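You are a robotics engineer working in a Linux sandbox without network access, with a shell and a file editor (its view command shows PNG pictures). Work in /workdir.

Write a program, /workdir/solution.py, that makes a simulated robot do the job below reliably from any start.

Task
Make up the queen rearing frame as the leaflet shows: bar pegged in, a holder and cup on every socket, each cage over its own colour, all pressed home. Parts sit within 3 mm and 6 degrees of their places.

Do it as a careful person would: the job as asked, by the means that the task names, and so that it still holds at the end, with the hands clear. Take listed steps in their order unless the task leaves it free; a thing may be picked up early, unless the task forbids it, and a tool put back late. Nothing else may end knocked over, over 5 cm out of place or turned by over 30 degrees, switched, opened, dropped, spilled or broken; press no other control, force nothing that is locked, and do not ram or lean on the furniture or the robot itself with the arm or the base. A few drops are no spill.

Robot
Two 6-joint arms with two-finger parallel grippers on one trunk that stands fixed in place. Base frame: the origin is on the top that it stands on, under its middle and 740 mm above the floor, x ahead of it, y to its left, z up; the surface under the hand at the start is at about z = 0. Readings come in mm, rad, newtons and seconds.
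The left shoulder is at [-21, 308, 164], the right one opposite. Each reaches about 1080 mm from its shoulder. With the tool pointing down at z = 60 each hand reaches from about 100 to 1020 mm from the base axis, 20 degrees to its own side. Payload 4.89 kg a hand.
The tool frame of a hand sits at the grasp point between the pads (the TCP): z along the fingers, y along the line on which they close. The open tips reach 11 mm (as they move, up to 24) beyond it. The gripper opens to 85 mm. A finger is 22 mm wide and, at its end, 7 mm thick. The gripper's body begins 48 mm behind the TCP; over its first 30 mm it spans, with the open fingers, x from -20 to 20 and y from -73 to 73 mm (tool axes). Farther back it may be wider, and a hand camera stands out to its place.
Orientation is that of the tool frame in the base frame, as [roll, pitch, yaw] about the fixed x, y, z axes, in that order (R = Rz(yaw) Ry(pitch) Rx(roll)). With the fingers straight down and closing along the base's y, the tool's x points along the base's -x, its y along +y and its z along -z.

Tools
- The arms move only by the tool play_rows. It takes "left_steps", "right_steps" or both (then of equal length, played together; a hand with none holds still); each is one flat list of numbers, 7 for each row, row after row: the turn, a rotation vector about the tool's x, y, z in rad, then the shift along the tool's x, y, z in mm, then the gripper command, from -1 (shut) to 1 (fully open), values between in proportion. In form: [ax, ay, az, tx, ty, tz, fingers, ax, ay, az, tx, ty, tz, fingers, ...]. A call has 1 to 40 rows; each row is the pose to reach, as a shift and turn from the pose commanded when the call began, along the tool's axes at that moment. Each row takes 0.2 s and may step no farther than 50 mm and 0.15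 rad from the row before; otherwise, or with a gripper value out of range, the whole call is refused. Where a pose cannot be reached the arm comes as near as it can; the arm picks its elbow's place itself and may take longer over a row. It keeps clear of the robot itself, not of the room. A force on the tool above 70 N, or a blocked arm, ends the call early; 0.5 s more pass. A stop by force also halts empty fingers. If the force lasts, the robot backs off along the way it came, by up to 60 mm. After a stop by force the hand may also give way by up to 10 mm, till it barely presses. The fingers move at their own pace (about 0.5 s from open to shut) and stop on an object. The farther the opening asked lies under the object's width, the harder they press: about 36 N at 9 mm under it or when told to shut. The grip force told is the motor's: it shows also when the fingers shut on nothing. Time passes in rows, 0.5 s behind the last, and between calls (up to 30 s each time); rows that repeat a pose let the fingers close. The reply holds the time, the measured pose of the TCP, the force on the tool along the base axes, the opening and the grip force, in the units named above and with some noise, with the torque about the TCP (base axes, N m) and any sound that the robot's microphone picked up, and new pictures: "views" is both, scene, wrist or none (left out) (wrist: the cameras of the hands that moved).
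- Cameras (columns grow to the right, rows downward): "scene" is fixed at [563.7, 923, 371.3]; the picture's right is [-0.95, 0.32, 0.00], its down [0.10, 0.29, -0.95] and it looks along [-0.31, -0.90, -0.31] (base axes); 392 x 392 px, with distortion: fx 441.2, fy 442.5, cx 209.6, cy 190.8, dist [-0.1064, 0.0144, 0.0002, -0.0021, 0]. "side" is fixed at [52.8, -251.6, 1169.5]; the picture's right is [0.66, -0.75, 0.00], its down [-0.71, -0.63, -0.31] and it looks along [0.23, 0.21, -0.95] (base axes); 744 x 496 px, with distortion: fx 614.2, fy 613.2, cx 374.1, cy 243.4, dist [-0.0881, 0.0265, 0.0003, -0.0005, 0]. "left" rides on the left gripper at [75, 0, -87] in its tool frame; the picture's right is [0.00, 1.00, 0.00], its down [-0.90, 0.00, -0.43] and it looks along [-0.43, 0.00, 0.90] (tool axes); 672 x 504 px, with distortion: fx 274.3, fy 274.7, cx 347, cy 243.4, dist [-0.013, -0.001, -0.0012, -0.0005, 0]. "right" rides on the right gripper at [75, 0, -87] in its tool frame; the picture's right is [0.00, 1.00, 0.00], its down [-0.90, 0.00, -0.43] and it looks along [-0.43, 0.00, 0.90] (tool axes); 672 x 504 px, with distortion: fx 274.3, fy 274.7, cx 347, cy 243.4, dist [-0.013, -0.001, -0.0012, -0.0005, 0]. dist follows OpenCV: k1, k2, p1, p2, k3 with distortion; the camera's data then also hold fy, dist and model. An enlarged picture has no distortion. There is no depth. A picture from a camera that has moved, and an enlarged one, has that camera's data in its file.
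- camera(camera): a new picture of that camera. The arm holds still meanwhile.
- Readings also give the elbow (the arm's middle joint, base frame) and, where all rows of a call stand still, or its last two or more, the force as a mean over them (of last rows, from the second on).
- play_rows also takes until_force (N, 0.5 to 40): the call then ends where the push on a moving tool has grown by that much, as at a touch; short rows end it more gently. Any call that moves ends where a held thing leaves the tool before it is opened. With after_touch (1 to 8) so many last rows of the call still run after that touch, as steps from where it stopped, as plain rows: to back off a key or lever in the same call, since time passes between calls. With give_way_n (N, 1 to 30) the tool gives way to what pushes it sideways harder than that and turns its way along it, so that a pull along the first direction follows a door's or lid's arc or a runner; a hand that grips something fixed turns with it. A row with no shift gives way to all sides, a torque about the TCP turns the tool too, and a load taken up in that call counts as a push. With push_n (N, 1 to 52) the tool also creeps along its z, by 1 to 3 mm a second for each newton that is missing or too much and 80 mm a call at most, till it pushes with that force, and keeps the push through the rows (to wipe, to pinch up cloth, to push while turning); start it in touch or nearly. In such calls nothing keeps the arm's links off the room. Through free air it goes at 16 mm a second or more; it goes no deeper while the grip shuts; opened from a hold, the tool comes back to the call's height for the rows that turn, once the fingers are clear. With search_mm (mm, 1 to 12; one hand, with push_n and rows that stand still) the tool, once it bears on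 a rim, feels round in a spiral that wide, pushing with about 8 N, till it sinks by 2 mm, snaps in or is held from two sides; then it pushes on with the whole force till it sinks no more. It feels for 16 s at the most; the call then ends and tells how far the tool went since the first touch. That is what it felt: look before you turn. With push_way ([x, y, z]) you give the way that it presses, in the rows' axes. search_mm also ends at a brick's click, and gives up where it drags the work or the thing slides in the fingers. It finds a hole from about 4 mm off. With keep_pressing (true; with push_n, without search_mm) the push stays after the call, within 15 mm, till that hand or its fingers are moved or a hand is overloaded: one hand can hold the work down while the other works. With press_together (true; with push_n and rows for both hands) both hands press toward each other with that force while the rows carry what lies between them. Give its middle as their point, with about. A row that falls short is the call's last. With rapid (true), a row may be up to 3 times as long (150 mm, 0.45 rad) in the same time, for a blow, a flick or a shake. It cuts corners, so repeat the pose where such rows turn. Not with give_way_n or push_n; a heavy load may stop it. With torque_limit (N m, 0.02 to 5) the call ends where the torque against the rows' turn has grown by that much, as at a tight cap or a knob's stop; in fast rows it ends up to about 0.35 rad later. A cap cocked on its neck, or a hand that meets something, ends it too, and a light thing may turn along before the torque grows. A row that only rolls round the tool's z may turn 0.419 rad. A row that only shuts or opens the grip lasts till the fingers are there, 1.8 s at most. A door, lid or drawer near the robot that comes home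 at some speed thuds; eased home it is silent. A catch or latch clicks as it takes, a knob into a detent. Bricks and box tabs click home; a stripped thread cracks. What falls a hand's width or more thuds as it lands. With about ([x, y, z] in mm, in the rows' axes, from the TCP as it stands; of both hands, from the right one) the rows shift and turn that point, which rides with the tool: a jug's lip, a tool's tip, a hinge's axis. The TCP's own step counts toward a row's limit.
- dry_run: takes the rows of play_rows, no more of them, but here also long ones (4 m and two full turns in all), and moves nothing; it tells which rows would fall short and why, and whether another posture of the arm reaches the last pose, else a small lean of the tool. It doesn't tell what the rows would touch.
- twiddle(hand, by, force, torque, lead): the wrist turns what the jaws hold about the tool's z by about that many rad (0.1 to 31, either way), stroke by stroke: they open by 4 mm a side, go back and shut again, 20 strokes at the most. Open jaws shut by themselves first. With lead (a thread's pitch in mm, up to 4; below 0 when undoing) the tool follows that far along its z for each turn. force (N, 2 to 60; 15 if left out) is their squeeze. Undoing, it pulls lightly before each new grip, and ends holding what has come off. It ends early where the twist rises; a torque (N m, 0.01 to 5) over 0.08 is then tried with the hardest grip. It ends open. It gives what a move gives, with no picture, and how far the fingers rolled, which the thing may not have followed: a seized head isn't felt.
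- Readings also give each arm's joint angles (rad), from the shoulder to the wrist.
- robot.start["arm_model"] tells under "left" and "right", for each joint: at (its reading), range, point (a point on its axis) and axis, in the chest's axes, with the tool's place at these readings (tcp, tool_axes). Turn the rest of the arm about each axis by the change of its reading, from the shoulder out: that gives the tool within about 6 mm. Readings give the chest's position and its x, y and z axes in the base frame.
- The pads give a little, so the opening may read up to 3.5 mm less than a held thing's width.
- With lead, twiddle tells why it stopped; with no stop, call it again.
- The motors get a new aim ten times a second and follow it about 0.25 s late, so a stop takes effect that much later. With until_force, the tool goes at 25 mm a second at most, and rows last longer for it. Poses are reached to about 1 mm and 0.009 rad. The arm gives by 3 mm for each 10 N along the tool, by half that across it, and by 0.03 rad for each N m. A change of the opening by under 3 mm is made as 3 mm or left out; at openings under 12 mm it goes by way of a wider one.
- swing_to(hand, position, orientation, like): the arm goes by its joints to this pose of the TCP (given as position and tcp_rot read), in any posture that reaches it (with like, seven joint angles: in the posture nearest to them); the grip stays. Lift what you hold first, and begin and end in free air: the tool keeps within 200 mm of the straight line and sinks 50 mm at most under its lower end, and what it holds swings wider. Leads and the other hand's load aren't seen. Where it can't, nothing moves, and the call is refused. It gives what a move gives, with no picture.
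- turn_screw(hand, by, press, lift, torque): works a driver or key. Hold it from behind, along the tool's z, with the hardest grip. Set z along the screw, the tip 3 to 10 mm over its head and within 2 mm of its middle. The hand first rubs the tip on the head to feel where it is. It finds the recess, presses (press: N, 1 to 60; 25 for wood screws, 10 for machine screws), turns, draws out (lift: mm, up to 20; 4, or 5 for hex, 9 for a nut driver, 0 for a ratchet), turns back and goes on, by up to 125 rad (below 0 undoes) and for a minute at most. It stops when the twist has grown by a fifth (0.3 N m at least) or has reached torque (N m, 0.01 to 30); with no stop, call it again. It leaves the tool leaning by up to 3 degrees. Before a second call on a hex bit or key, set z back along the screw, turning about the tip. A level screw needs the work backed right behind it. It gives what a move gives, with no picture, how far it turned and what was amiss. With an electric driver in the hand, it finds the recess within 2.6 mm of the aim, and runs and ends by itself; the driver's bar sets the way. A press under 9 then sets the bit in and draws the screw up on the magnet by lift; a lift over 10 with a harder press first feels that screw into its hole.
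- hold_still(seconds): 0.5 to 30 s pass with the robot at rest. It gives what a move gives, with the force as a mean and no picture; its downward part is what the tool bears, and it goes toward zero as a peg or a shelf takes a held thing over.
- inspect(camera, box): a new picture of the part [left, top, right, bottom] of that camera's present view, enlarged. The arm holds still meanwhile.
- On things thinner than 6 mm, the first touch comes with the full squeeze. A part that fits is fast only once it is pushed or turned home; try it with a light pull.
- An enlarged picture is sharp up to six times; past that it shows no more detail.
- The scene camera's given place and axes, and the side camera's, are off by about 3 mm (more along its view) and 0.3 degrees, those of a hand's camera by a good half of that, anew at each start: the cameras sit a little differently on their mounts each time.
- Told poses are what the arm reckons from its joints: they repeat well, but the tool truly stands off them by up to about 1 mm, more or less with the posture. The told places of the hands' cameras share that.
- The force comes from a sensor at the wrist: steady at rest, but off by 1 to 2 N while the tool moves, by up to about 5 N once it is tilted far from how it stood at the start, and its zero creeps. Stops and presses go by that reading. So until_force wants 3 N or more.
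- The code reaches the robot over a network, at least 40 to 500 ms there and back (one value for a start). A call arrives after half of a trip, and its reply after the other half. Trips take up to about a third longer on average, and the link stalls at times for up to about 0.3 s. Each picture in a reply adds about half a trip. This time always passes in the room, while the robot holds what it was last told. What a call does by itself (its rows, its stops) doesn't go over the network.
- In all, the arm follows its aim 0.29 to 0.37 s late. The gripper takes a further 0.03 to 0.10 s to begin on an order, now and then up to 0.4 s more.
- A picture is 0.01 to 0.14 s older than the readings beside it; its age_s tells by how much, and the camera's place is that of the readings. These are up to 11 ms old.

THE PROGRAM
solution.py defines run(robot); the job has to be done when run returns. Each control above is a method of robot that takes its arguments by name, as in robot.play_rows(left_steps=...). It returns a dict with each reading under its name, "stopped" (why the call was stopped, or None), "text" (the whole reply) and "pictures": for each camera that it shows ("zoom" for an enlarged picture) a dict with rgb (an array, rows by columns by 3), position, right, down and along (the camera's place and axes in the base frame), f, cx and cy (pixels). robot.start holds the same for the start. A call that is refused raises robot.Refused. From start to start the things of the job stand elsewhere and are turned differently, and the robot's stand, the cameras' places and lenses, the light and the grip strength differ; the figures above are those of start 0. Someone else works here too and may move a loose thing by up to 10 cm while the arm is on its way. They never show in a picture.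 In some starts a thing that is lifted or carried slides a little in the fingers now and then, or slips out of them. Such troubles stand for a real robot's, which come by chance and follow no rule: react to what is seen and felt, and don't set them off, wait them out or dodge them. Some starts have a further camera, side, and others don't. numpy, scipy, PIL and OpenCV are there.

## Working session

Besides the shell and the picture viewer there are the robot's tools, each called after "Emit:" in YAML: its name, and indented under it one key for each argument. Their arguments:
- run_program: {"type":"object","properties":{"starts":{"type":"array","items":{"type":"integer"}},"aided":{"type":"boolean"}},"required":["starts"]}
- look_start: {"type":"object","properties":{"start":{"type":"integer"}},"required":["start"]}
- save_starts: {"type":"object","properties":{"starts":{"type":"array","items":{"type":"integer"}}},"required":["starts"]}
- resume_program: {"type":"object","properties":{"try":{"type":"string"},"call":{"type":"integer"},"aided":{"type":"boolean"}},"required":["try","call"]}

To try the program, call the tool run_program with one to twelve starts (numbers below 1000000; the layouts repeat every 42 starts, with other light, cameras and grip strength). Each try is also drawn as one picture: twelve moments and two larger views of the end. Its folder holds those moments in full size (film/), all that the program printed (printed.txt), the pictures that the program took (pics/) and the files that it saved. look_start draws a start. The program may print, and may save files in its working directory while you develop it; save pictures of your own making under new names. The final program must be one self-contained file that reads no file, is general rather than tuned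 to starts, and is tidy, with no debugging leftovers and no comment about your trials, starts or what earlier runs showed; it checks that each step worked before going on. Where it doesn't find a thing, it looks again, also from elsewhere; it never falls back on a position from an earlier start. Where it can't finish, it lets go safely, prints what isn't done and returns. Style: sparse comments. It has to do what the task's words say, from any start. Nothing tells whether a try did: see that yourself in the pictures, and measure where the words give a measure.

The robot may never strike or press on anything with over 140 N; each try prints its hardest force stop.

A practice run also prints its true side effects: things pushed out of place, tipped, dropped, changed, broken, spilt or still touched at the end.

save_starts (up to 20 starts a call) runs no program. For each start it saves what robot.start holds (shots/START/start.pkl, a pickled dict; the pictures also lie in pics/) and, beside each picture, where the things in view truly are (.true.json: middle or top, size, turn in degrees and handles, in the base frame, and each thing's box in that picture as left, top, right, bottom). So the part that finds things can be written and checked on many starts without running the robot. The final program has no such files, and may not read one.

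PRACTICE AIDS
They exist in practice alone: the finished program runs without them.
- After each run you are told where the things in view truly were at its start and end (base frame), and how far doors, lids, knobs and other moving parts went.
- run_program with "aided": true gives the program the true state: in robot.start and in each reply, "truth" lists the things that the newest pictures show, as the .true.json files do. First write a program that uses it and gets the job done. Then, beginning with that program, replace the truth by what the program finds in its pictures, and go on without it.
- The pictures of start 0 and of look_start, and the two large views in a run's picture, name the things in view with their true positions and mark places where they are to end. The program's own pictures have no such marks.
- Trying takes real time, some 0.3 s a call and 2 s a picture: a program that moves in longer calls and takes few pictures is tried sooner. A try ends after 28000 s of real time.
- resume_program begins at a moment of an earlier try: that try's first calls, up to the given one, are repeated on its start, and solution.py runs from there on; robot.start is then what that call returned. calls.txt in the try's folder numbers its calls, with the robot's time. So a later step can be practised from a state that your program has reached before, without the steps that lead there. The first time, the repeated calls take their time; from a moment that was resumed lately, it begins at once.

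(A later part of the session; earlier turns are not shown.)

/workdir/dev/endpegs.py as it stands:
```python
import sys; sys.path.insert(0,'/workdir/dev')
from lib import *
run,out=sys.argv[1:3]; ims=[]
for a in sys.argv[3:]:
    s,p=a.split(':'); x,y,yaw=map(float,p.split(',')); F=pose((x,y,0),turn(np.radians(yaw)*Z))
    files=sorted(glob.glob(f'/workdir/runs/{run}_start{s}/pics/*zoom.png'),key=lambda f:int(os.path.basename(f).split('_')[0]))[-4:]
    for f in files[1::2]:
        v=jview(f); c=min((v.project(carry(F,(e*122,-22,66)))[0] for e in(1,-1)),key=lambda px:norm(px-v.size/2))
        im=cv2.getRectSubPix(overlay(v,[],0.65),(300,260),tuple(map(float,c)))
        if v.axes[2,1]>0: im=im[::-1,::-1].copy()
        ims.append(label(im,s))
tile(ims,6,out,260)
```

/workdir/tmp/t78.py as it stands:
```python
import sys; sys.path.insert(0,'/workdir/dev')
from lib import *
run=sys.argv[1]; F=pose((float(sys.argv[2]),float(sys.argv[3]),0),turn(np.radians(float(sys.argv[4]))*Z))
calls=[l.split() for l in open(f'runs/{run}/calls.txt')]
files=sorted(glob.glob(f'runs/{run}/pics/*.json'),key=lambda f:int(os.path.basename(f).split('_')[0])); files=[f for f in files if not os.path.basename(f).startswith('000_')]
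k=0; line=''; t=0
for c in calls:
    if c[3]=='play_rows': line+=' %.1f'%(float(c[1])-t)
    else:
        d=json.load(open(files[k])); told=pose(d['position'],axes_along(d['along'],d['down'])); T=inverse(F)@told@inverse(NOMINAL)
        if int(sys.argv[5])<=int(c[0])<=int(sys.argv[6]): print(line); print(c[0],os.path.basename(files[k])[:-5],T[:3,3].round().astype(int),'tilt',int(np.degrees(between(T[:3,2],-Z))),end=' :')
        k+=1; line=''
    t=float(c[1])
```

Emit:
run_program:
  starts: [269,270,271,272,273,274,275,276,277,279,280,281]

```text
start 269: the program ran to its end; ended at 2952 s after 1318 calls; force stops 0; side effects: none; picture: runs/073_start269/film.png
truly, at the start (base frame, mm): rearing frame middle [374.0, 149.0, 41.0], turned -3.0 degrees; cell bar middle [490.0, 388.0, 19.0], turned -100.0 degrees; locking peg middle [384.0, 518.0, 15.0], turned 170.0 degrees; locking peg middle [360.0, 414.0, 15.0], turned -87.0 degrees; cell cup middle [396.0, -103.0, 17.0], turned -166.0 degrees; cell cup middle [323.0, -293.0, 17.0], turned 92.0 degrees; cell cup middle [356.0, -198.0, 17.0], turned -125.0 degrees; cell cup middle [334.0, -28.0, 9.0], turned -84.0 degrees; cell cup middle [330.0, -240.0, 17.0], turned -87.0 degrees; cup holder middle [188.0, 537.0, 8.0], turned -145.0 degrees; queen cage middle [509.0, -208.0, 20.0], turned -1.0 degrees; cup holder middle [272.0, 558.0, 16.0], turned 72.0 degrees; queen cage middle [432.0, -304.0, 20.0], turned 156.0 degrees; cup holder middle [211.0, 357.0, 8.0], turned 132.0 degrees; queen cage middle [498.0, -84.0, 20.0], turned 173.0 degrees; cup holder middle [257.0, 433.0, 16.0], turned -46.0 degrees
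truly, at the end (base frame, mm): rearing frame middle [375.0, 150.0, 41.0], turned -3.0 degrees; cell bar middle [374.0, 150.0, 61.0], turned -3.0 degrees; locking peg middle [496.0, 137.0, 66.0], turned -3.0 degrees; locking peg middle [253.0, 149.0, 66.0], turned -4.0 degrees; cell cup middle [418.0, 148.0, 88.0], turned 50.0 degrees; cell cup middle [286.0, 155.0, 88.0], turned -98.0 degrees; cell cup middle [374.0, 150.0, 88.0], turned 88.0 degrees; cell cup middle [462.0, 146.0, 88.0], turned 110.0 degrees; cell cup middle [330.0, 153.0, 88.0], turned 38.0 degrees; cup holder middle [418.0, 148.0, 76.0], turned 56.0 degrees; queen cage middle [286.0, 155.0, 99.0], turned -75.0 degrees; cup holder middle [286.0, 155.0, 76.0], turned 70.0 degrees; queen cage middle [330.0, 152.0, 99.0], turned -111.0 degrees; cup holder middle [462.0, 145.0, 76.0], turned 102.0 degrees; queen cage middle [374.0, 150.0, 99.0], turned 113.0 degrees; cup holder middle [330.0, 152.0, 76.0], turned 76.0 degrees
The frame is made up.

start 270: the program ran to its end; ended at 2826 s after 1477 calls; force stops 0; side effects: none; picture: runs/073_start270/film.png
truly, at the start (base frame, mm): rearing frame middle [370.0, 130.0, 41.0], turned -90.0 degrees; cell bar middle [521.0, 508.0, 19.0], turned -91.0 degrees; locking peg middle [416.0, 445.0, 15.0], turned -70.0 degrees; locking peg middle [480.0, 352.0, 15.0], turned 92.0 degrees; cell cup middle [479.0, -182.0, 17.0], turned 22.0 degrees; cell cup middle [471.0, -124.0, 17.0], turned 137.0 degrees; cell cup middle [467.0, -96.0, 17.0], turned 168.0 degrees; cell cup middle [488.0, -255.0, 17.0], turned 68.0 degrees; cell cup middle [505.0, -306.0, 17.0], turned -165.0 degrees; cup holder middle [174.0, 466.0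, 8.0], turned 14.0 degrees; queen cage middle [397.0, -212.0, 20.0], turned 24.0 degrees; cup holder middle [192.0, 548.0, 8.0], turned 158.0 degrees; queen cage middle [389.0, -324.0, 18.0], turned -161.0 degrees; cup holder middle [180.0, 326.0, 8.0], turned 45.0 degrees; queen cage middle [491.0, 69.0, 12.0], turned -25.0 degrees; cup holder middle [260.0, 264.0, 8.0], turned -48.0 degrees
truly, at the end (base frame, mm): rearing frame middle [373.0, 129.0, 41.0], turned -89.0 degrees; cell bar middle [373.0, 129.0, 61.0], turned -89.0 degrees; locking peg middle [363.0, 250.0, 66.0], turned -89.0 degrees; locking peg middle [368.0, 7.0, 66.0], turned -89.0 degrees; cell cup middle [374.0, 129.0, 88.0], turned -174.0 degrees; cell cup middle [374.0, 85.0, 88.0], turned -168.0 degrees; cell cup middle [375.0, 41.0, 88.0], turned 136.0 degrees; cell cup middle [372.0, 173.0, 88.0], turned -77.0 degrees; cell cup middle [372.0, 217.0, 88.0], turned 47.0 degrees; cup holder middle [372.0, 217.0, 76.0], turned 79.0 degrees; queen cage middle [372.0, 217.0, 99.0], turned -1.0 degrees; queen cage middle [373.0, 173.0, 99.0], turned 77.0 degrees; cup holder middle [373.0, 173.0, 76.0], turned 120.0 degrees; queen cage middle [373.0, 129.0, 99.0], turned 4.0 degrees; cup holder middle [374.0, 85.0, 76.0], turned 83.0 degrees; queen cage middle [374.0, 85.0, 99.0], turned 1.0 degrees
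The frame is made up.

start 271: the program ran to its end; ended at 2824 s after 1469 calls; force stops 0; side effects: none; picture: runs/073_start271/film.png
truly, at the start (base frame, mm): rearing frame middle [371.0, 33.0, 41.0], turned -88.0 degrees; cell bar middle [464.0, 385.0, 19.0], turned -102.0 degrees; locking peg middle [343.0, 419.0, 15.0], turned 48.0 degrees; locking peg middle [270.0, 494.0, 9.0], turned -37.0 degrees; cell cup middle [369.0, -355.0, 17.0], turned -116.0 degrees; cell cup middle [440.0, -283.0, 17.0], turned 77.0 degrees; cell cup middle [415.0, -317.0, 17.0], turned -169.0 degrees; cell cup middle [313.0, -402.0, 17.0], turned 89.0 degrees; cell cup middle [378.0, -264.0, 17.0], turned 61.0 degrees; cup holder middle [168.0, 373.0, 8.0], turned 8.0 degrees; queen cage middle [500.0, -398.0, 20.0], turned -84.0 degrees; cup holder middle [290.0, 385.0, 19.0], turned -90.0 degrees; queen cage middle [382.0, -300.0, 20.0], turned -86.0 degrees; cup holder middle [219.0, 154.0, 8.0], turned 42.0 degrees; queen cage middle [487.0, 46.0, 12.0], turned 71.0 degrees; cup holder middle [265.0, 244.0, 16.0], turned -25.0 degrees
truly, at the end (base frame, mm): rearing frame middle [441.0, 26.0, 41.0], turned -86.0 degrees; cell bar middle [442.0, 26.0, 61.0], turned -86.0 degrees; locking peg middle [426.0, 147.0, 66.0], turned -86.0 degrees; locking peg middle [442.0, -96.0, 66.0], turned -86.0 degrees; cell cup middle [439.0, 69.0, 88.0], turned -104.0 degrees; cell cup middle [444.0, -18.0, 88.0], turned 31.0 degrees; cell cup middle [442.0, 26.0, 88.0], turned 150.0 degrees; cell cup middle [436.0, 113.0, 88.0], turned -136.0 degrees; cell cup middle [447.0, -62.0, 88.0], turned -71.0 degrees; cup holder middle [436.0, 114.0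, 76.0], turned 84.0 degrees; queen cage middle [436.0, 114.0, 99.0], turned -178.0 degrees; cup holder middle [448.0, -62.0, 76.0], turned 84.0 degrees; queen cage middle [439.0, 70.0, 99.0], turned 171.0 degrees; cup holder middle [445.0, -18.0, 76.0], turned -87.0 degrees; queen cage middle [442.0, 26.0, 99.0], turned 130.0 degrees; cup holder middle [439.0, 70.0, 76.0], turned 98.0 degrees
the bar: the frame is not where it was; looking again
the peg at the blue end: the peg is not where it was; looking again
the peg at the blue end: the peg is not where it was; looking again
The frame is made up.

start 272: the program ran to its end; ended at 2467 s after 1254 calls; force stops 0; side effects: none; picture: runs/073_start272/film.png
truly, at the start (base frame, mm): rearing frame middle [357.0, 133.0, 41.0], turned -89.0 degrees; cell bar middle [432.0, 547.0, 19.0], turned -91.0 degrees; locking peg middle [348.0, 362.0, 15.0], turned 147.0 degrees; locking peg middle [513.0, 503.0, 15.0], turned 162.0 degrees; cell cup middle [399.0, -119.0, 17.0], turned 176.0 degrees; cell cup middle [346.0, -200.0, 17.0], turned 35.0 degrees; cell cup middle [410.0, -241.0, 17.0], turned 147.0 degrees; cell cup middle [396.0, -200.0, 17.0], turned 27.0 degrees; cell cup middle [370.0, -288.0, 17.0], turned 88.0 degrees; cup holder middle [264.0, 528.0, 16.0], turned -33.0 degrees; queen cage middle [347.0, -110.0, 20.0], turned 27.0 degrees; cup holder middle [142.0, 496.0, 8.0], turned -173.0 degrees; queen cage middle [233.0, -307.0, 19.0], turned 105.0 degrees; cup holder middle [253.0, 421.0, 16.0], turned -101.0 degrees; queen cage middle [483.0, 64.0, 12.0], turned -152.0 degrees; cup holder middle [212.0, 255.0, 8.0], turned 67.0 degrees
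truly, at the end (base frame, mm): rearing frame middle [359.0, 131.0, 41.0], turned -89.0 degrees; cell bar middle [359.0, 131.0, 61.0], turned -89.0 degrees; locking peg middle [350.0, 253.0, 66.0], turned -89.0 degrees; locking peg middle [354.0, 9.0, 66.0], turned -89.0 degrees; cell cup middle [360.0, 43.0, 88.0], turned -21.0 degrees; cell cup middle [359.0, 87.0, 88.0], turned -94.0 degrees; cell cup middle [358.0, 175.0, 88.0], turned -57.0 degrees; cell cup middle [359.0, 131.0, 88.0], turned 44.0 degrees; cell cup middle [357.0, 219.0, 88.0], turned -7.0 degrees; cup holder middle [357.0, 219.0, 76.0], turned 93.0 degrees; queen cage middle [357.0, 219.0, 99.0], turned -25.0 degrees; cup holder middle [360.0, 43.0, 76.0], turned 61.0 degrees; queen cage middle [358.0, 175.0, 99.0], turned -29.0 degrees; queen cage middle [359.0, 131.0, 99.0], turned 5.0 degrees; cup holder middle [359.0, 131.0, 76.0], turned 171.0 degrees; queen cage middle [360.0, 87.0, 99.0], turned -96.0 degrees
the holder on green: the holder is not where it was; looking again
The frame is made up.

start 273: the program ran to its end; ended at 2518 s after 1319 calls; force stops 0; side effects: none; picture: runs/073_start273/film.png
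truly, at the start (base frame, mm): rearing frame middle [357.0, -69.0, 41.0], turned -91.0 degrees; cell bar middle [465.0, 235.0, 19.0], turned -90.0 degrees; locking peg middle [389.0, 356.0, 15.0], turned -134.0 degrees; locking peg middle [516.0, 216.0, 15.0], turned -128.0 degrees; cell cup middle [343.0, -354.0, 17.0], turned -10.0 degrees; cell cup middle [440.0, -362.0, 17.0], turned 33.0 degrees; cell cup middle [500.0, -441.0, 17.0], turned 32.0 degrees; cell cup middle [468.0, -369.0, 17.0], turned -76.0 degrees; cell cup middle [507.0, -498.0, 17.0], turned -85.0 degrees; cup holder middle [240.0, 262.0, 16.0], turned 52.0 degrees; queen cage middle [383.0, -491.0, 19.0], turned -178.0 degrees; cup holder middle [135.0, 275.0, 8.0], turned -115.0 degrees; queen cage middle [456.0, -439.0, 20.0], turned 125.0 degrees; cup holder middle [245.0, 168.0, 16.0], turned 0.0 degrees; queen cage middle [484.0, -184.0, 12.0], turned 11.0 degrees; cup holder middle [264.0, 127.0, 16.0], turned 76.0 degrees
truly, at the end (base frame, mm): rearing frame middle [358.0, -71.0, 41.0], turned -90.0 degrees; cell bar middle [358.0, -71.0, 61.0], turned -90.0 degrees; locking peg middle [350.0, -193.0, 66.0], turned -91.0 degrees; locking peg middle [351.0, 52.0, 66.0], turned -90.0 degrees; cell cup middle [358.0, -159.0, 88.0], turned 16.0 degrees; cell cup middle [358.0, -115.0, 88.0], turned 92.0 degrees; cell cup middle [358.0, -27.0, 88.0], turned -170.0 degrees; cell cup middle [358.0, 16.0, 88.0], turned 55.0 degrees; cup holder middle [358.0, -159.0, 76.0], turned 53.0 degrees; queen cage middle [358.0, 17.0, 99.0], turned 3.0 degrees; cup holder middle [358.0, 17.0, 76.0], turned -36.0 degrees; queen cage middle [358.0, -27.0, 99.0], turned 3.0 degrees; cup holder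 middle [358.0, -71.0, 76.0], turned -28.0 degrees; queen cage middle [358.0, -71.0, 99.0], turned -6.0 degrees; cup holder middle [358.0, -27.0, 76.0], turned 71.0 degrees; queen cage middle [358.0, -115.0, 99.0], turned 32.0 degrees
the bar: the left hand met something; looking again
the bar: the bar is not where it was; looking again
the holder on blue: the holder is not in the fingers; looking again
the holder on white: the holder is not in the fingers; looking again
The frame is made up.

start 274: the program ran to its end; ended at 2332 s after 1241 calls; force stops 0; side effects: none; picture: runs/073_start274/film.png
truly, at the start (base frame, mm): rearing frame middle [347.0, -87.0, 41.0], turned -178.0 degrees; cell bar middle [480.0, 154.0, 19.0], turned -89.0 degrees; locking peg middle [536.0, 245.0, 7.0], turned -168.0 degrees; locking peg middle [415.0, 234.0, 15.0], turned -33.0 degrees; cell cup middle [477.0, -362.0, 17.0], turned 158.0 degrees; cell cup middle [398.0, -456.0, 17.0], turned -129.0 degrees; cell cup middle [385.0, -522.0, 9.0], turned 175.0 degrees; cell cup middle [469.0, -332.0, 17.0], turned -48.0 degrees; cell cup middle [433.0, -302.0, 17.0], turned 35.0 degrees; cup holder middle [257.0, 313.0, 16.0], turned -42.0 degrees; queen cage middle [384.0, -403.0, 20.0], turned -152.0 degrees; cup holder middle [85.0, 295.0, 8.0], turned 86.0 degrees; queen cage middle [527.0, -420.0, 19.0], turned 64.0 degrees; cup holder middle [118.0, 80.0, 8.0], turned 160.0 degrees; queen cage middle [445.0, -205.0, 16.0], turned 25.0 degrees; cup holder middle [165.0, 93.0, 8.0], turned 127.0 degrees
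truly, at the end (base frame, mm): rearing frame middle [346.0, -90.0, 41.0], turned -179.0 degrees; cell bar middle [345.0, -89.0, 61.0], turned -179.0 degrees; locking peg middle [224.0, -84.0, 66.0], turned -179.0 degrees; locking peg middle [467.0, -80.0, 66.0], turned -179.0 degrees; cell cup middle [345.0, -89.0, 88.0], turned 128.0 degrees; cell cup middle [433.0, -88.0, 88.0], turned 176.0 degrees; cell cup middle [301.0, -90.0, 88.0], turned 178.0 degrees; cell cup middle [257.0, -91.0, 88.0], turned 68.0 degrees; cup holder middle [433.0, -88.0, 76.0], turned 94.0 degrees; queen cage middle [433.0, -88.0, 99.0], turned -55.0 degrees; cup holder middle [345.0, -89.0, 76.0], turned 1.0 degrees; queen cage middle [389.0, -89.0, 99.0], turned 4.0 degrees; cup holder middle [257.0, -90.0, 76.0], turned 46.0 degrees; queen cage middle [345.0, -89.0, 99.0], turned -70.0 degrees; cup holder middle [301.0, -90.0, 76.0], turned 45.0 degrees; queen cage middle [301.0, -90.0, 99.0], turned -47.0 degrees
The frame is made up.

start 275: the program ran to its end; ended at 2615 s after 1258 calls; force stops 0; side effects: none; picture: runs/073_start275/film.png
truly, at the start (base frame, mm): rearing frame middle [328.0, -94.0, 41.0], turned 172.0 degrees; cell bar middle [489.0, 325.0, 19.0], turned -13.0 degrees; locking peg middle [320.0, 179.0, 15.0], turned -4.0 degrees; locking peg middle [426.0, 171.0, 15.0], turned -4.0 degrees; cell cup middle [457.0, -511.0, 17.0], turned -161.0 degrees; cell cup middle [493.0, -421.0, 17.0], turned -34.0 degrees; cell cup middle [338.0, -500.0, 17.0], turned -30.0 degrees; cell cup middle [385.0, -410.0, 17.0], turned 11.0 degrees; cell cup middle [505.0, -486.0, 17.0], turned 92.0 degrees; cup holder middle [149.0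, 260.0, 8.0], turned 2.0 degrees; queen cage middle [512.0, -366.0, 19.0], turned 158.0 degrees; cup holder middle [255.0, 341.0, 16.0], turned -43.0 degrees; queen cage middle [437.0, -355.0, 20.0], turned -104.0 degrees; cup holder middle [244.0, 108.0, 16.0], turned -117.0 degrees; queen cage middle [493.0, -276.0, 20.0], turned -76.0 degrees; cup holder middle [150.0, 119.0, 8.0], turned 121.0 degrees
truly, at the end (base frame, mm): rearing frame middle [326.0, -97.0, 41.0], turned 172.0 degrees; cell bar middle [326.0, -96.0, 61.0], turned 172.0 degrees; locking peg middle [448.0, -106.0, 66.0], turned 173.0 degrees; cell cup middle [412.0, -109.0, 88.0], turned 143.0 degrees; cell cup middle [282.0, -91.0, 88.0], turned -27.0 degrees; cell cup middle [326.0, -96.0, 88.0], turned 29.0 degrees; cell cup middle [238.0, -85.0, 88.0], turned -9.0 degrees; cell cup middle [369.0, -102.0, 88.0], turned 58.0 degrees; cup holder middle [369.0, -102.0, 76.0], turned 64.0 degrees; queen cage middle [413.0, -108.0, 99.0], turned 95.0 degrees; cup holder middle [413.0, -108.0, 76.0], turned 42.0 degrees; queen cage middle [369.0, -102.0, 99.0], turned -41.0 degrees; cup holder middle [282.0, -90.0, 76.0], turned 54.0 degrees; queen cage middle [326.0, -96.0, 99.0], turned -122.0 degrees; cup holder middle [238.0, -84.0, 76.0], turned 53.0 degrees; queen cage middle [282.0, -90.0, 99.0], turned -85.0 degrees
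the cage on red: the red cage is not where it was; looking again
The frame is made up.

start 276: the program ran to its end; ended at 2847 s after 1296 calls; force stops 0; side effects: none; picture: runs/073_start276/film.png
truly, at the start (base frame, mm): rearing frame middle [376.0, -79.0, 41.0], turned -90.0 degrees; cell bar middle [487.0, 239.0, 19.0], turned 80.0 degrees; locking peg middle [331.0, 292.0, 15.0], turned -3.0 degrees; locking peg middle [331.0, 168.0, 15.0], turned -166.0 degrees; cell cup middle [303.0, -449.0, 17.0], turned -178.0 degrees; cell cup middle [324.0, -519.0, 17.0], turned -36.0 degrees; cell cup middle [508.0, -500.0, 17.0], turned 100.0 degrees; cell cup middle [341.0, -380.0, 17.0], turned -129.0 degrees; cell cup middle [320.0, -424.0, 17.0], turned 92.0 degrees; cup holder middle [99.0, 269.0, 8.0], turned 105.0 degrees; queen cage middle [469.0, -506.0, 20.0], turned 110.0 degrees; cup holder middle [251.0, 309.0, 16.0], turned 36.0 degrees; queen cage middle [437.0, -459.0, 20.0], turned 140.0 degrees; cup holder middle [258.0, 245.0, 16.0], turned 163.0 degrees; queen cage middle [481.0, -246.0, 20.0], turned 108.0 degrees; cup holder middle [242.0, 170.0, 16.0], turned -25.0 degrees
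truly, at the end (base frame, mm): rearing frame middle [379.0, -80.0, 41.0], turned -90.0 degrees; cell bar middle [378.0, -79.0, 61.0], turned -90.0 degrees; locking peg middle [371.0, -202.0, 66.0], turned -90.0 degrees; locking peg middle [371.0, 43.0, 66.0], turned -90.0 degrees; cell cup middle [378.0, -80.0, 88.0], turned -93.0 degrees; cell cup middle [379.0, 9.0, 88.0], turned -110.0 degrees; cell cup middle [378.0, -36.0, 88.0], turned -152.0 degrees; cell cup middle [379.0, -167.0, 88.0], turned 173.0 degrees; cell cup middle [379.0, -124.0, 88.0], turned 115.0 degrees; cup holder middle [378.0, -123.0, 76.0], turned 60.0 degrees; queen cage middle [378.0, 9.0, 99.0], turned -31.0 degrees; cup holder middle [378.0, 9.0, 76.0], turned 106.0 degrees; queen cage middle [378.0, -35.0, 99.0], turned -5.0 degrees; cup holder middle [378.0, -167.0, 76.0], turned 71.0 degrees; queen cage middle [378.0, -79.0, 99.0], turned -104.0 degrees; cup holder middle [378.0, -35.0, 76.0], turned 52.0 degrees
the peg at the blue end: the peg is not where it was; looking again
the cage on red: the red cage is not where it was; looking again
the cage on red: the right hand met something; looking again
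The frame is made up.

start 277: the program ran to its end; ended at 2483 s after 1305 calls; force stops 0; side effects: none; picture: runs/073_start277/film.png
truly, at the start (base frame, mm): rearing frame middle [317.0, -115.0, 41.0], turned 163.0 degrees; cell bar middle [404.0, 182.0, 19.0], turned -90.0 degrees; locking peg middle [336.0, 286.0, 15.0], turned -45.0 degrees; locking peg middle [350.0, 164.0, 15.0], turned -179.0 degrees; cell cup middle [321.0, -413.0, 17.0], turned 73.0 degrees; cell cup middle [388.0, -457.0, 17.0], turned 168.0 degrees; cell cup middle [297.0, -320.0, 17.0], turned 114.0 degrees; cell cup middle [458.0, -396.0, 17.0], turned 50.0 degrees; cell cup middle [451.0, -530.0, 17.0], turned 15.0 degrees; cup holder middle [182.0, 283.0, 16.0], turned 179.0 degrees; queen cage middle [306.0, -555.0, 20.0], turned -11.0 degrees; cup holder middle [85.0, 265.0, 8.0], turned 2.0 degrees; queen cage middle [252.0, -293.0, 20.0], turned -159.0 degrees; cup holder middle [240.0, 11.0, 8.0], turned -18.0 degrees; queen cage middle [380.0, -286.0, 20.0], turned 15.0 degrees; cup holder middle [231.0, 54.0, 16.0], turned -95.0 degrees
truly, at the end (base frame, mm): rearing frame middle [316.0, -116.0, 41.0], turned 162.0 degrees; cell bar middle [315.0, -116.0, 61.0], turned 162.0 degrees; locking peg middle [202.0, -71.0, 66.0], turned 162.0 degrees; locking peg middle [434.0, -147.0, 66.0], turned 163.0 degrees; cell cup middle [273.0, -103.0, 88.0], turned 41.0 degrees; cell cup middle [357.0, -129.0, 88.0], turned 16.0 degrees; cell cup middle [232.0, -88.0, 88.0], turned 104.0 degrees; cell cup middle [315.0, -116.0, 88.0], turned -8.0 degrees; cell cup middle [399.0, -143.0, 88.0], turned 36.0 degrees; cup holder middle [232.0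, -88.0, 76.0], turned 31.0 degrees; queen cage middle [399.0, -143.0, 99.0], turned -52.0 degrees; cup holder middle [399.0, -143.0, 76.0], turned 119.0 degrees; queen cage middle [357.0, -129.0, 99.0], turned -66.0 degrees; cup holder middle [357.0, -129.0, 76.0], turned 102.0 degrees; queen cage middle [315.0, -116.0, 99.0], turned -45.0 degrees; cup holder middle [315.0, -116.0, 76.0], turned -84.0 degrees
the cage on red: the red cage is not where it was; looking again
The frame is made up.

start 279: the program ran to its end; ended at 2488 s after 1206 calls; force stops 0; side effects: none; picture: runs/073_start279/film.png
truly, at the start (base frame, mm): rearing frame middle [379.0, -64.0, 41.0], turned -93.0 degrees; cell bar middle [457.0, 292.0, 19.0], turned 87.0 degrees; locking peg middle [361.0, 302.0, 15.0], turned -160.0 degrees; locking peg middle [411.0, 315.0, 15.0], turned 3.0 degrees; cell cup middle [517.0, -484.0, 17.0], turned 119.0 degrees; cell cup middle [367.0, -522.0, 9.0], turned -85.0 degrees; cell cup middle [440.0, -383.0, 17.0], turned 4.0 degrees; cell cup middle [515.0, -525.0, 9.0], turned -131.0 degrees; cell cup middle [374.0, -317.0, 17.0], turned 126.0 degrees; cup holder middle [297.0, 206.0, 16.0], turned -99.0 degrees; queen cage middle [384.0, -458.0, 20.0], turned 131.0 degrees; cup holder middle [132.0, 267.0, 8.0], turned -8.0 degrees; queen cage middle [337.0, -258.0, 19.0], turned -159.0 degrees; cup holder middle [120.0, 124.0, 8.0], turned 176.0 degrees; queen cage middle [386.0, -277.0, 20.0], turned 4.0 degrees; cup holder middle [179.0, 75.0, 8.0], turned 66.0 degrees
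truly, at the end (base frame, mm): rearing frame middle [382.0, -66.0, 41.0], turned -93.0 degrees; cell bar middle [382.0, -66.0, 61.0], turned -93.0 degrees; locking peg middle [381.0, 57.0, 66.0], turned -94.0 degrees; locking peg middle [368.0, -187.0, 66.0], turned -93.0 degrees; cell cup middle [382.0, -67.0, 88.0], turned -90.0 degrees; cell cup middle [385.0, -23.0, 88.0], turned -45.0 degrees; cell cup middle [379.0, -110.0, 88.0], turned -52.0 degrees; cell cup middle [387.0, 21.0, 88.0], turned 124.0 degrees; cell cup middle [377.0, -154.0, 88.0], turned -27.0 degrees; cup holder middle [385.0, -22.0, 76.0], turned 137.0 degrees; queen cage middle [387.0, 22.0, 99.0], turned 108.0 degrees; cup holder middle [387.0, 22.0, 76.0], turned 96.0 degrees; queen cage middle [385.0, -22.0, 99.0], turned 69.0 degrees; cup holder middle [380.0, -110.0, 76.0], turned -45.0 degrees; queen cage middle [382.0, -66.0, 99.0], turned -35.0 degrees; cup holder middle [382.0, -66.0, 76.0], turned 51.0 degrees
the holder on green: the holder is not where it was; looking again
The frame is made up.

start 280: the program ran to its end; ended at 2846 s after 1273 calls; force stops 0; side effects: none; picture: runs/073_start280/film.png
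truly, at the start (base frame, mm): rearing frame middle [311.0, -58.0, 41.0], turned 148.0 degrees; cell bar middle [442.0, 344.0, 19.0], turned 14.0 degrees; locking peg middle [404.0, 201.0, 15.0], turned 28.0 degrees; locking peg middle [509.0, 171.0, 15.0], turned -79.0 degrees; cell cup middle [472.0, -523.0, 9.0], turned -72.0 degrees; cell cup middle [358.0, -476.0, 17.0], turned 15.0 degrees; cell cup middle [464.0, -340.0, 17.0], turned -136.0 degrees; cell cup middle [340.0, -291.0, 17.0], turned -158.0 degrees; cell cup middle [367.0, -323.0, 17.0], turned 85.0 degrees; cup holder middle [155.0, 261.0, 8.0], turned 101.0 degrees; queen cage middle [368.0, -189.0, 12.0], turned -136.0 degrees; cup holder middle [255.0, 329.0, 16.0], turned 78.0 degrees; queen cage middle [490.0, -416.0, 20.0], turned -116.0 degrees; cup holder middle [257.0, 142.0, 16.0], turned 50.0 degrees; queen cage middle [397.0, -286.0, 20.0], turned -180.0 degrees; cup holder middle [209.0, 199.0, 8.0], turned 124.0 degrees
truly, at the end (base frame, mm): rearing frame middle [308.0, -61.0, 41.0], turned 146.0 degrees; cell bar middle [308.0, -61.0, 61.0], turned 146.0 degrees; locking peg middle [413.0, -123.0, 66.0], turned 146.0 degrees; locking peg middle [210.0, 13.0, 66.0], turned 146.0 degrees; cell cup middle [381.0, -110.0, 88.0], turned 106.0 degrees; cell cup middle [344.0, -85.0, 88.0], turned 70.0 degrees; cell cup middle [307.0, -61.0, 88.0], turned -175.0 degrees; cell cup middle [235.0, -12.0, 88.0], turned 2.0 degrees; cell cup middle [271.0, -36.0, 88.0], turned -173.0 degrees; cup holder middle [271.0, -36.0, 76.0], turned 56.0 degrees; queen cage middle [381.0, -110.0, 99.0], turned -122.0 degrees; cup holder middle [308.0, -61.0, 76.0], turned 7.0 degrees; queen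 cage middle [344.0, -85.0, 99.0], turned -38.0 degrees; cup holder middle [381.0, -110.0, 76.0], turned 73.0 degrees; queen cage middle [308.0, -61.0, 99.0], turned 5.0 degrees; cup holder middle [235.0, -12.0, 76.0], turned -105.0 degrees
the holder on red: the holder is not in the fingers; looking again
the cage on white: the white cage is not where it was; looking again
The frame is made up.

start 281: the program ran to its end; ended at 2612 s after 1245 calls; force stops 0; side effects: none; picture: runs/073_start281/film.png
truly, at the start (base frame, mm): rearing frame middle [320.0, -120.0, 41.0], turned -90.0 degrees; cell bar middle [441.0, 292.0, 19.0], turned 62.0 degrees; locking peg middle [258.0, 103.0, 17.0], turned 39.0 degrees; locking peg middle [421.0, 120.0, 15.0], turned 116.0 degrees; cell cup middle [252.0, -359.0, 17.0], turned -67.0 degrees; cell cup middle [325.0, -451.0, 17.0], turned -14.0 degrees; cell cup middle [288.0, -356.0, 17.0], turned 90.0 degrees; cell cup middle [417.0, -441.0, 17.0], turned 57.0 degrees; cell cup middle [297.0, -417.0, 17.0], turned -39.0 degrees; cup holder middle [65.0, 275.0, 8.0], turned -32.0 degrees; queen cage middle [277.0, -554.0, 20.0], turned 3.0 degrees; cup holder middle [168.0, 263.0, 8.0], turned -130.0 degrees; queen cage middle [460.0, -368.0, 20.0], turned 176.0 degrees; cup holder middle [188.0, 6.0, 8.0], turned 149.0 degrees; queen cage middle [422.0, -151.0, 12.0], turned 89.0 degrees; cup holder middle [194.0, 178.0, 16.0], turned 180.0 degrees
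truly, at the end (base frame, mm): rearing frame middle [322.0, -120.0, 41.0], turned -89.0 degrees; cell bar middle [323.0, -120.0, 61.0], turned -89.0 degrees; locking peg middle [313.0, 2.0, 66.0], turned -89.0 degrees; locking peg middle [316.0, -242.0, 66.0], turned -89.0 degrees; cell cup middle [323.0, -164.0, 88.0], turned -151.0 degrees; cell cup middle [322.0, -77.0, 88.0], turned 107.0 degrees; cell cup middle [324.0, -208.0, 88.0], turned -139.0 degrees; cell cup middle [321.0, -33.0, 88.0], turned 50.0 degrees; cell cup middle [322.0, -120.0, 88.0], turned 72.0 degrees; cup holder middle [321.0, -32.0, 76.0], turned 123.0 degrees; queen cage middle [321.0, -32.0, 99.0], turned -152.0 degrees; cup holder middle [322.0, -76.0, 76.0], turned 7.0 degrees; queen cage middle [322.0, -76.0, 99.0], turned 3.0 degrees; cup holder middle [323.0, -164.0, 76.0], turned -59.0 degrees; queen cage middle [323.0, -120.0, 99.0], turned 1.0 degrees; cup holder middle [324.0, -208.0, 76.0], turned 65.0 degrees
The frame is made up.
```

```bash
cd /workdir && cmp solution.py tmp/final_v5.py && cmp solution.py runs/073_start269/solution.py && echo same; A="269:375,150,-3 270:373,129,-89 271:441,26,-86 272:359,131,-89 273:358,-71,-90 274:346,-90,-179"; B="275:326,-97,172 276:379,-80,-90 277:316,-116,162 279:382,-66,-93 280:308,-61,146 281:322,-120,-89"; python3 dev/endviews.py 073 tmp/e73a.png $A && python3 dev/endviews.py 073 tmp/e73b.png $B && python3 dev/endpegs.py 073 tmp/e73p.png $A $B; ls -la tmp/e73*; python3 tmp/t78.py 073_start271 371 33 -88 120 260 | cut -c1-130 | tail -50
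```

```text
same
-rw-r--r-- 1 agent agent 2272171 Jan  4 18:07 tmp/e73a.png
-rw-r--r-- 1 agent agent 2262332 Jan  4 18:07 tmp/e73b.png
-rw-r--r-- 1 agent agent 1898725 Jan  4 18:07 tmp/e73p.png
135 161_zoom [434 -75 114] tilt 22 : 4.7
137 163_zoom [445 -18  97] tilt 11 : 3.2
139 165_zoom [388 -16 114] tilt 22 : 4.9
141 168_zoom [486  95  98] tilt 11 : 2.6
143 170_zoom [435 117 115] tilt 22 : 6.1
145 172_zoom [403  52  97] tilt 11 : 2.4
147 174_zoom [350  31 114] tilt 23 : 4.0
149 176_zoom [385  20  97] tilt 11 : 2.3
151 179_zoom [332  -1 114] tilt 22 : 4.1
153 181_zoom [374  57  97] tilt 11 : 2.6
155 183_zoom [317  58 114] tilt 23 : 3.4
157 185_zoom [348  16  98] tilt 11 : 2.4
159 187_zoom [296  -4 114] tilt 22 : 3.6
161 189_zoom [224 -31  96] tilt 11 : 2.4
163 192_zoom [183 -70 115] tilt 22 : 8.3 1.8 3.2
167 196_zoom [-345  104   93] tilt 0 : 3.3 1.2 1.1
171 201_zoom [-347  105   46] tilt 0 : 2.5 1.1 1.2 1.5 1.4 1.7 3.2
179 209_zoom [  2 -50 158] tilt 0 :
180 210_left [  2 -50 158] tilt 0 : 9.3 2.6 1.4 1.5 1.6 1.6 1.5 1.6 1.5 1.6 1.9 1.8 1.7
194 225_zoom [-405  108  189] tilt 11 :
195 226_left [-405  108  189] tilt 11 : 8.0
197 229_zoom [-324  157  177] tilt 11 : 2.4
199 231_zoom [-367   67  181] tilt 22 : 4.7
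201 233_left [ 46  58 279] tilt 0 :
202 234_zoom [ 46  59 279] tilt 0 : 1.8
204 236_left [ 10 -81 279] tilt 25 :
205 237_zoom [ 10 -81 279] tilt 25 : 2.5
207 239_left [-206   -4  280] tilt 25 :
208 240_zoom [-206   -4  280] tilt 25 : 2.1
210 242_left [-204   67  280] tilt 0 :
211 243_zoom [-204   67  280] tilt 0 : 2.4
213 245_left [-454   75  279] tilt 0 :
214 246_zoom [-454   75  279] tilt 0 : 1.9
216 248_left [-457    5  279] tilt 25 :
217 249_zoom [-457    5  279] tilt 25 : 3.7 5.0 1.4
221 254_right [ 26  56 281] tilt 0 :
222 255_zoom [ 26  56 281] tilt 0 : 1.9
224 257_right [ 51 -83 280] tilt 25 :
225 258_zoom [ 51 -83 280] tilt 25 : 2.4
227 260_right [273 -21 280] tilt 25 :
228 261_zoom [273 -21 280] tilt 25 : 2.0
230 263_right [275  49 280] tilt 0 :
231 264_zoom [275  49 280] tilt 0 : 2.5
233 266_right [526  40 280] tilt 0 :
234 267_zoom [526  40 280] tilt 0 : 1.9
236 269_right [522 -30 280] tilt 25 :
237 270_zoom [522 -30 280] tilt 25 : 6.5 4.2
240 274_zoom [-86  65 156] tilt 5 : 4.3 1.4 4.8
244 278_zoom [101  70 156] tilt 5 : 19.9 1.4
247 282_zoom [ 354 -277  247] tilt 37 :
```

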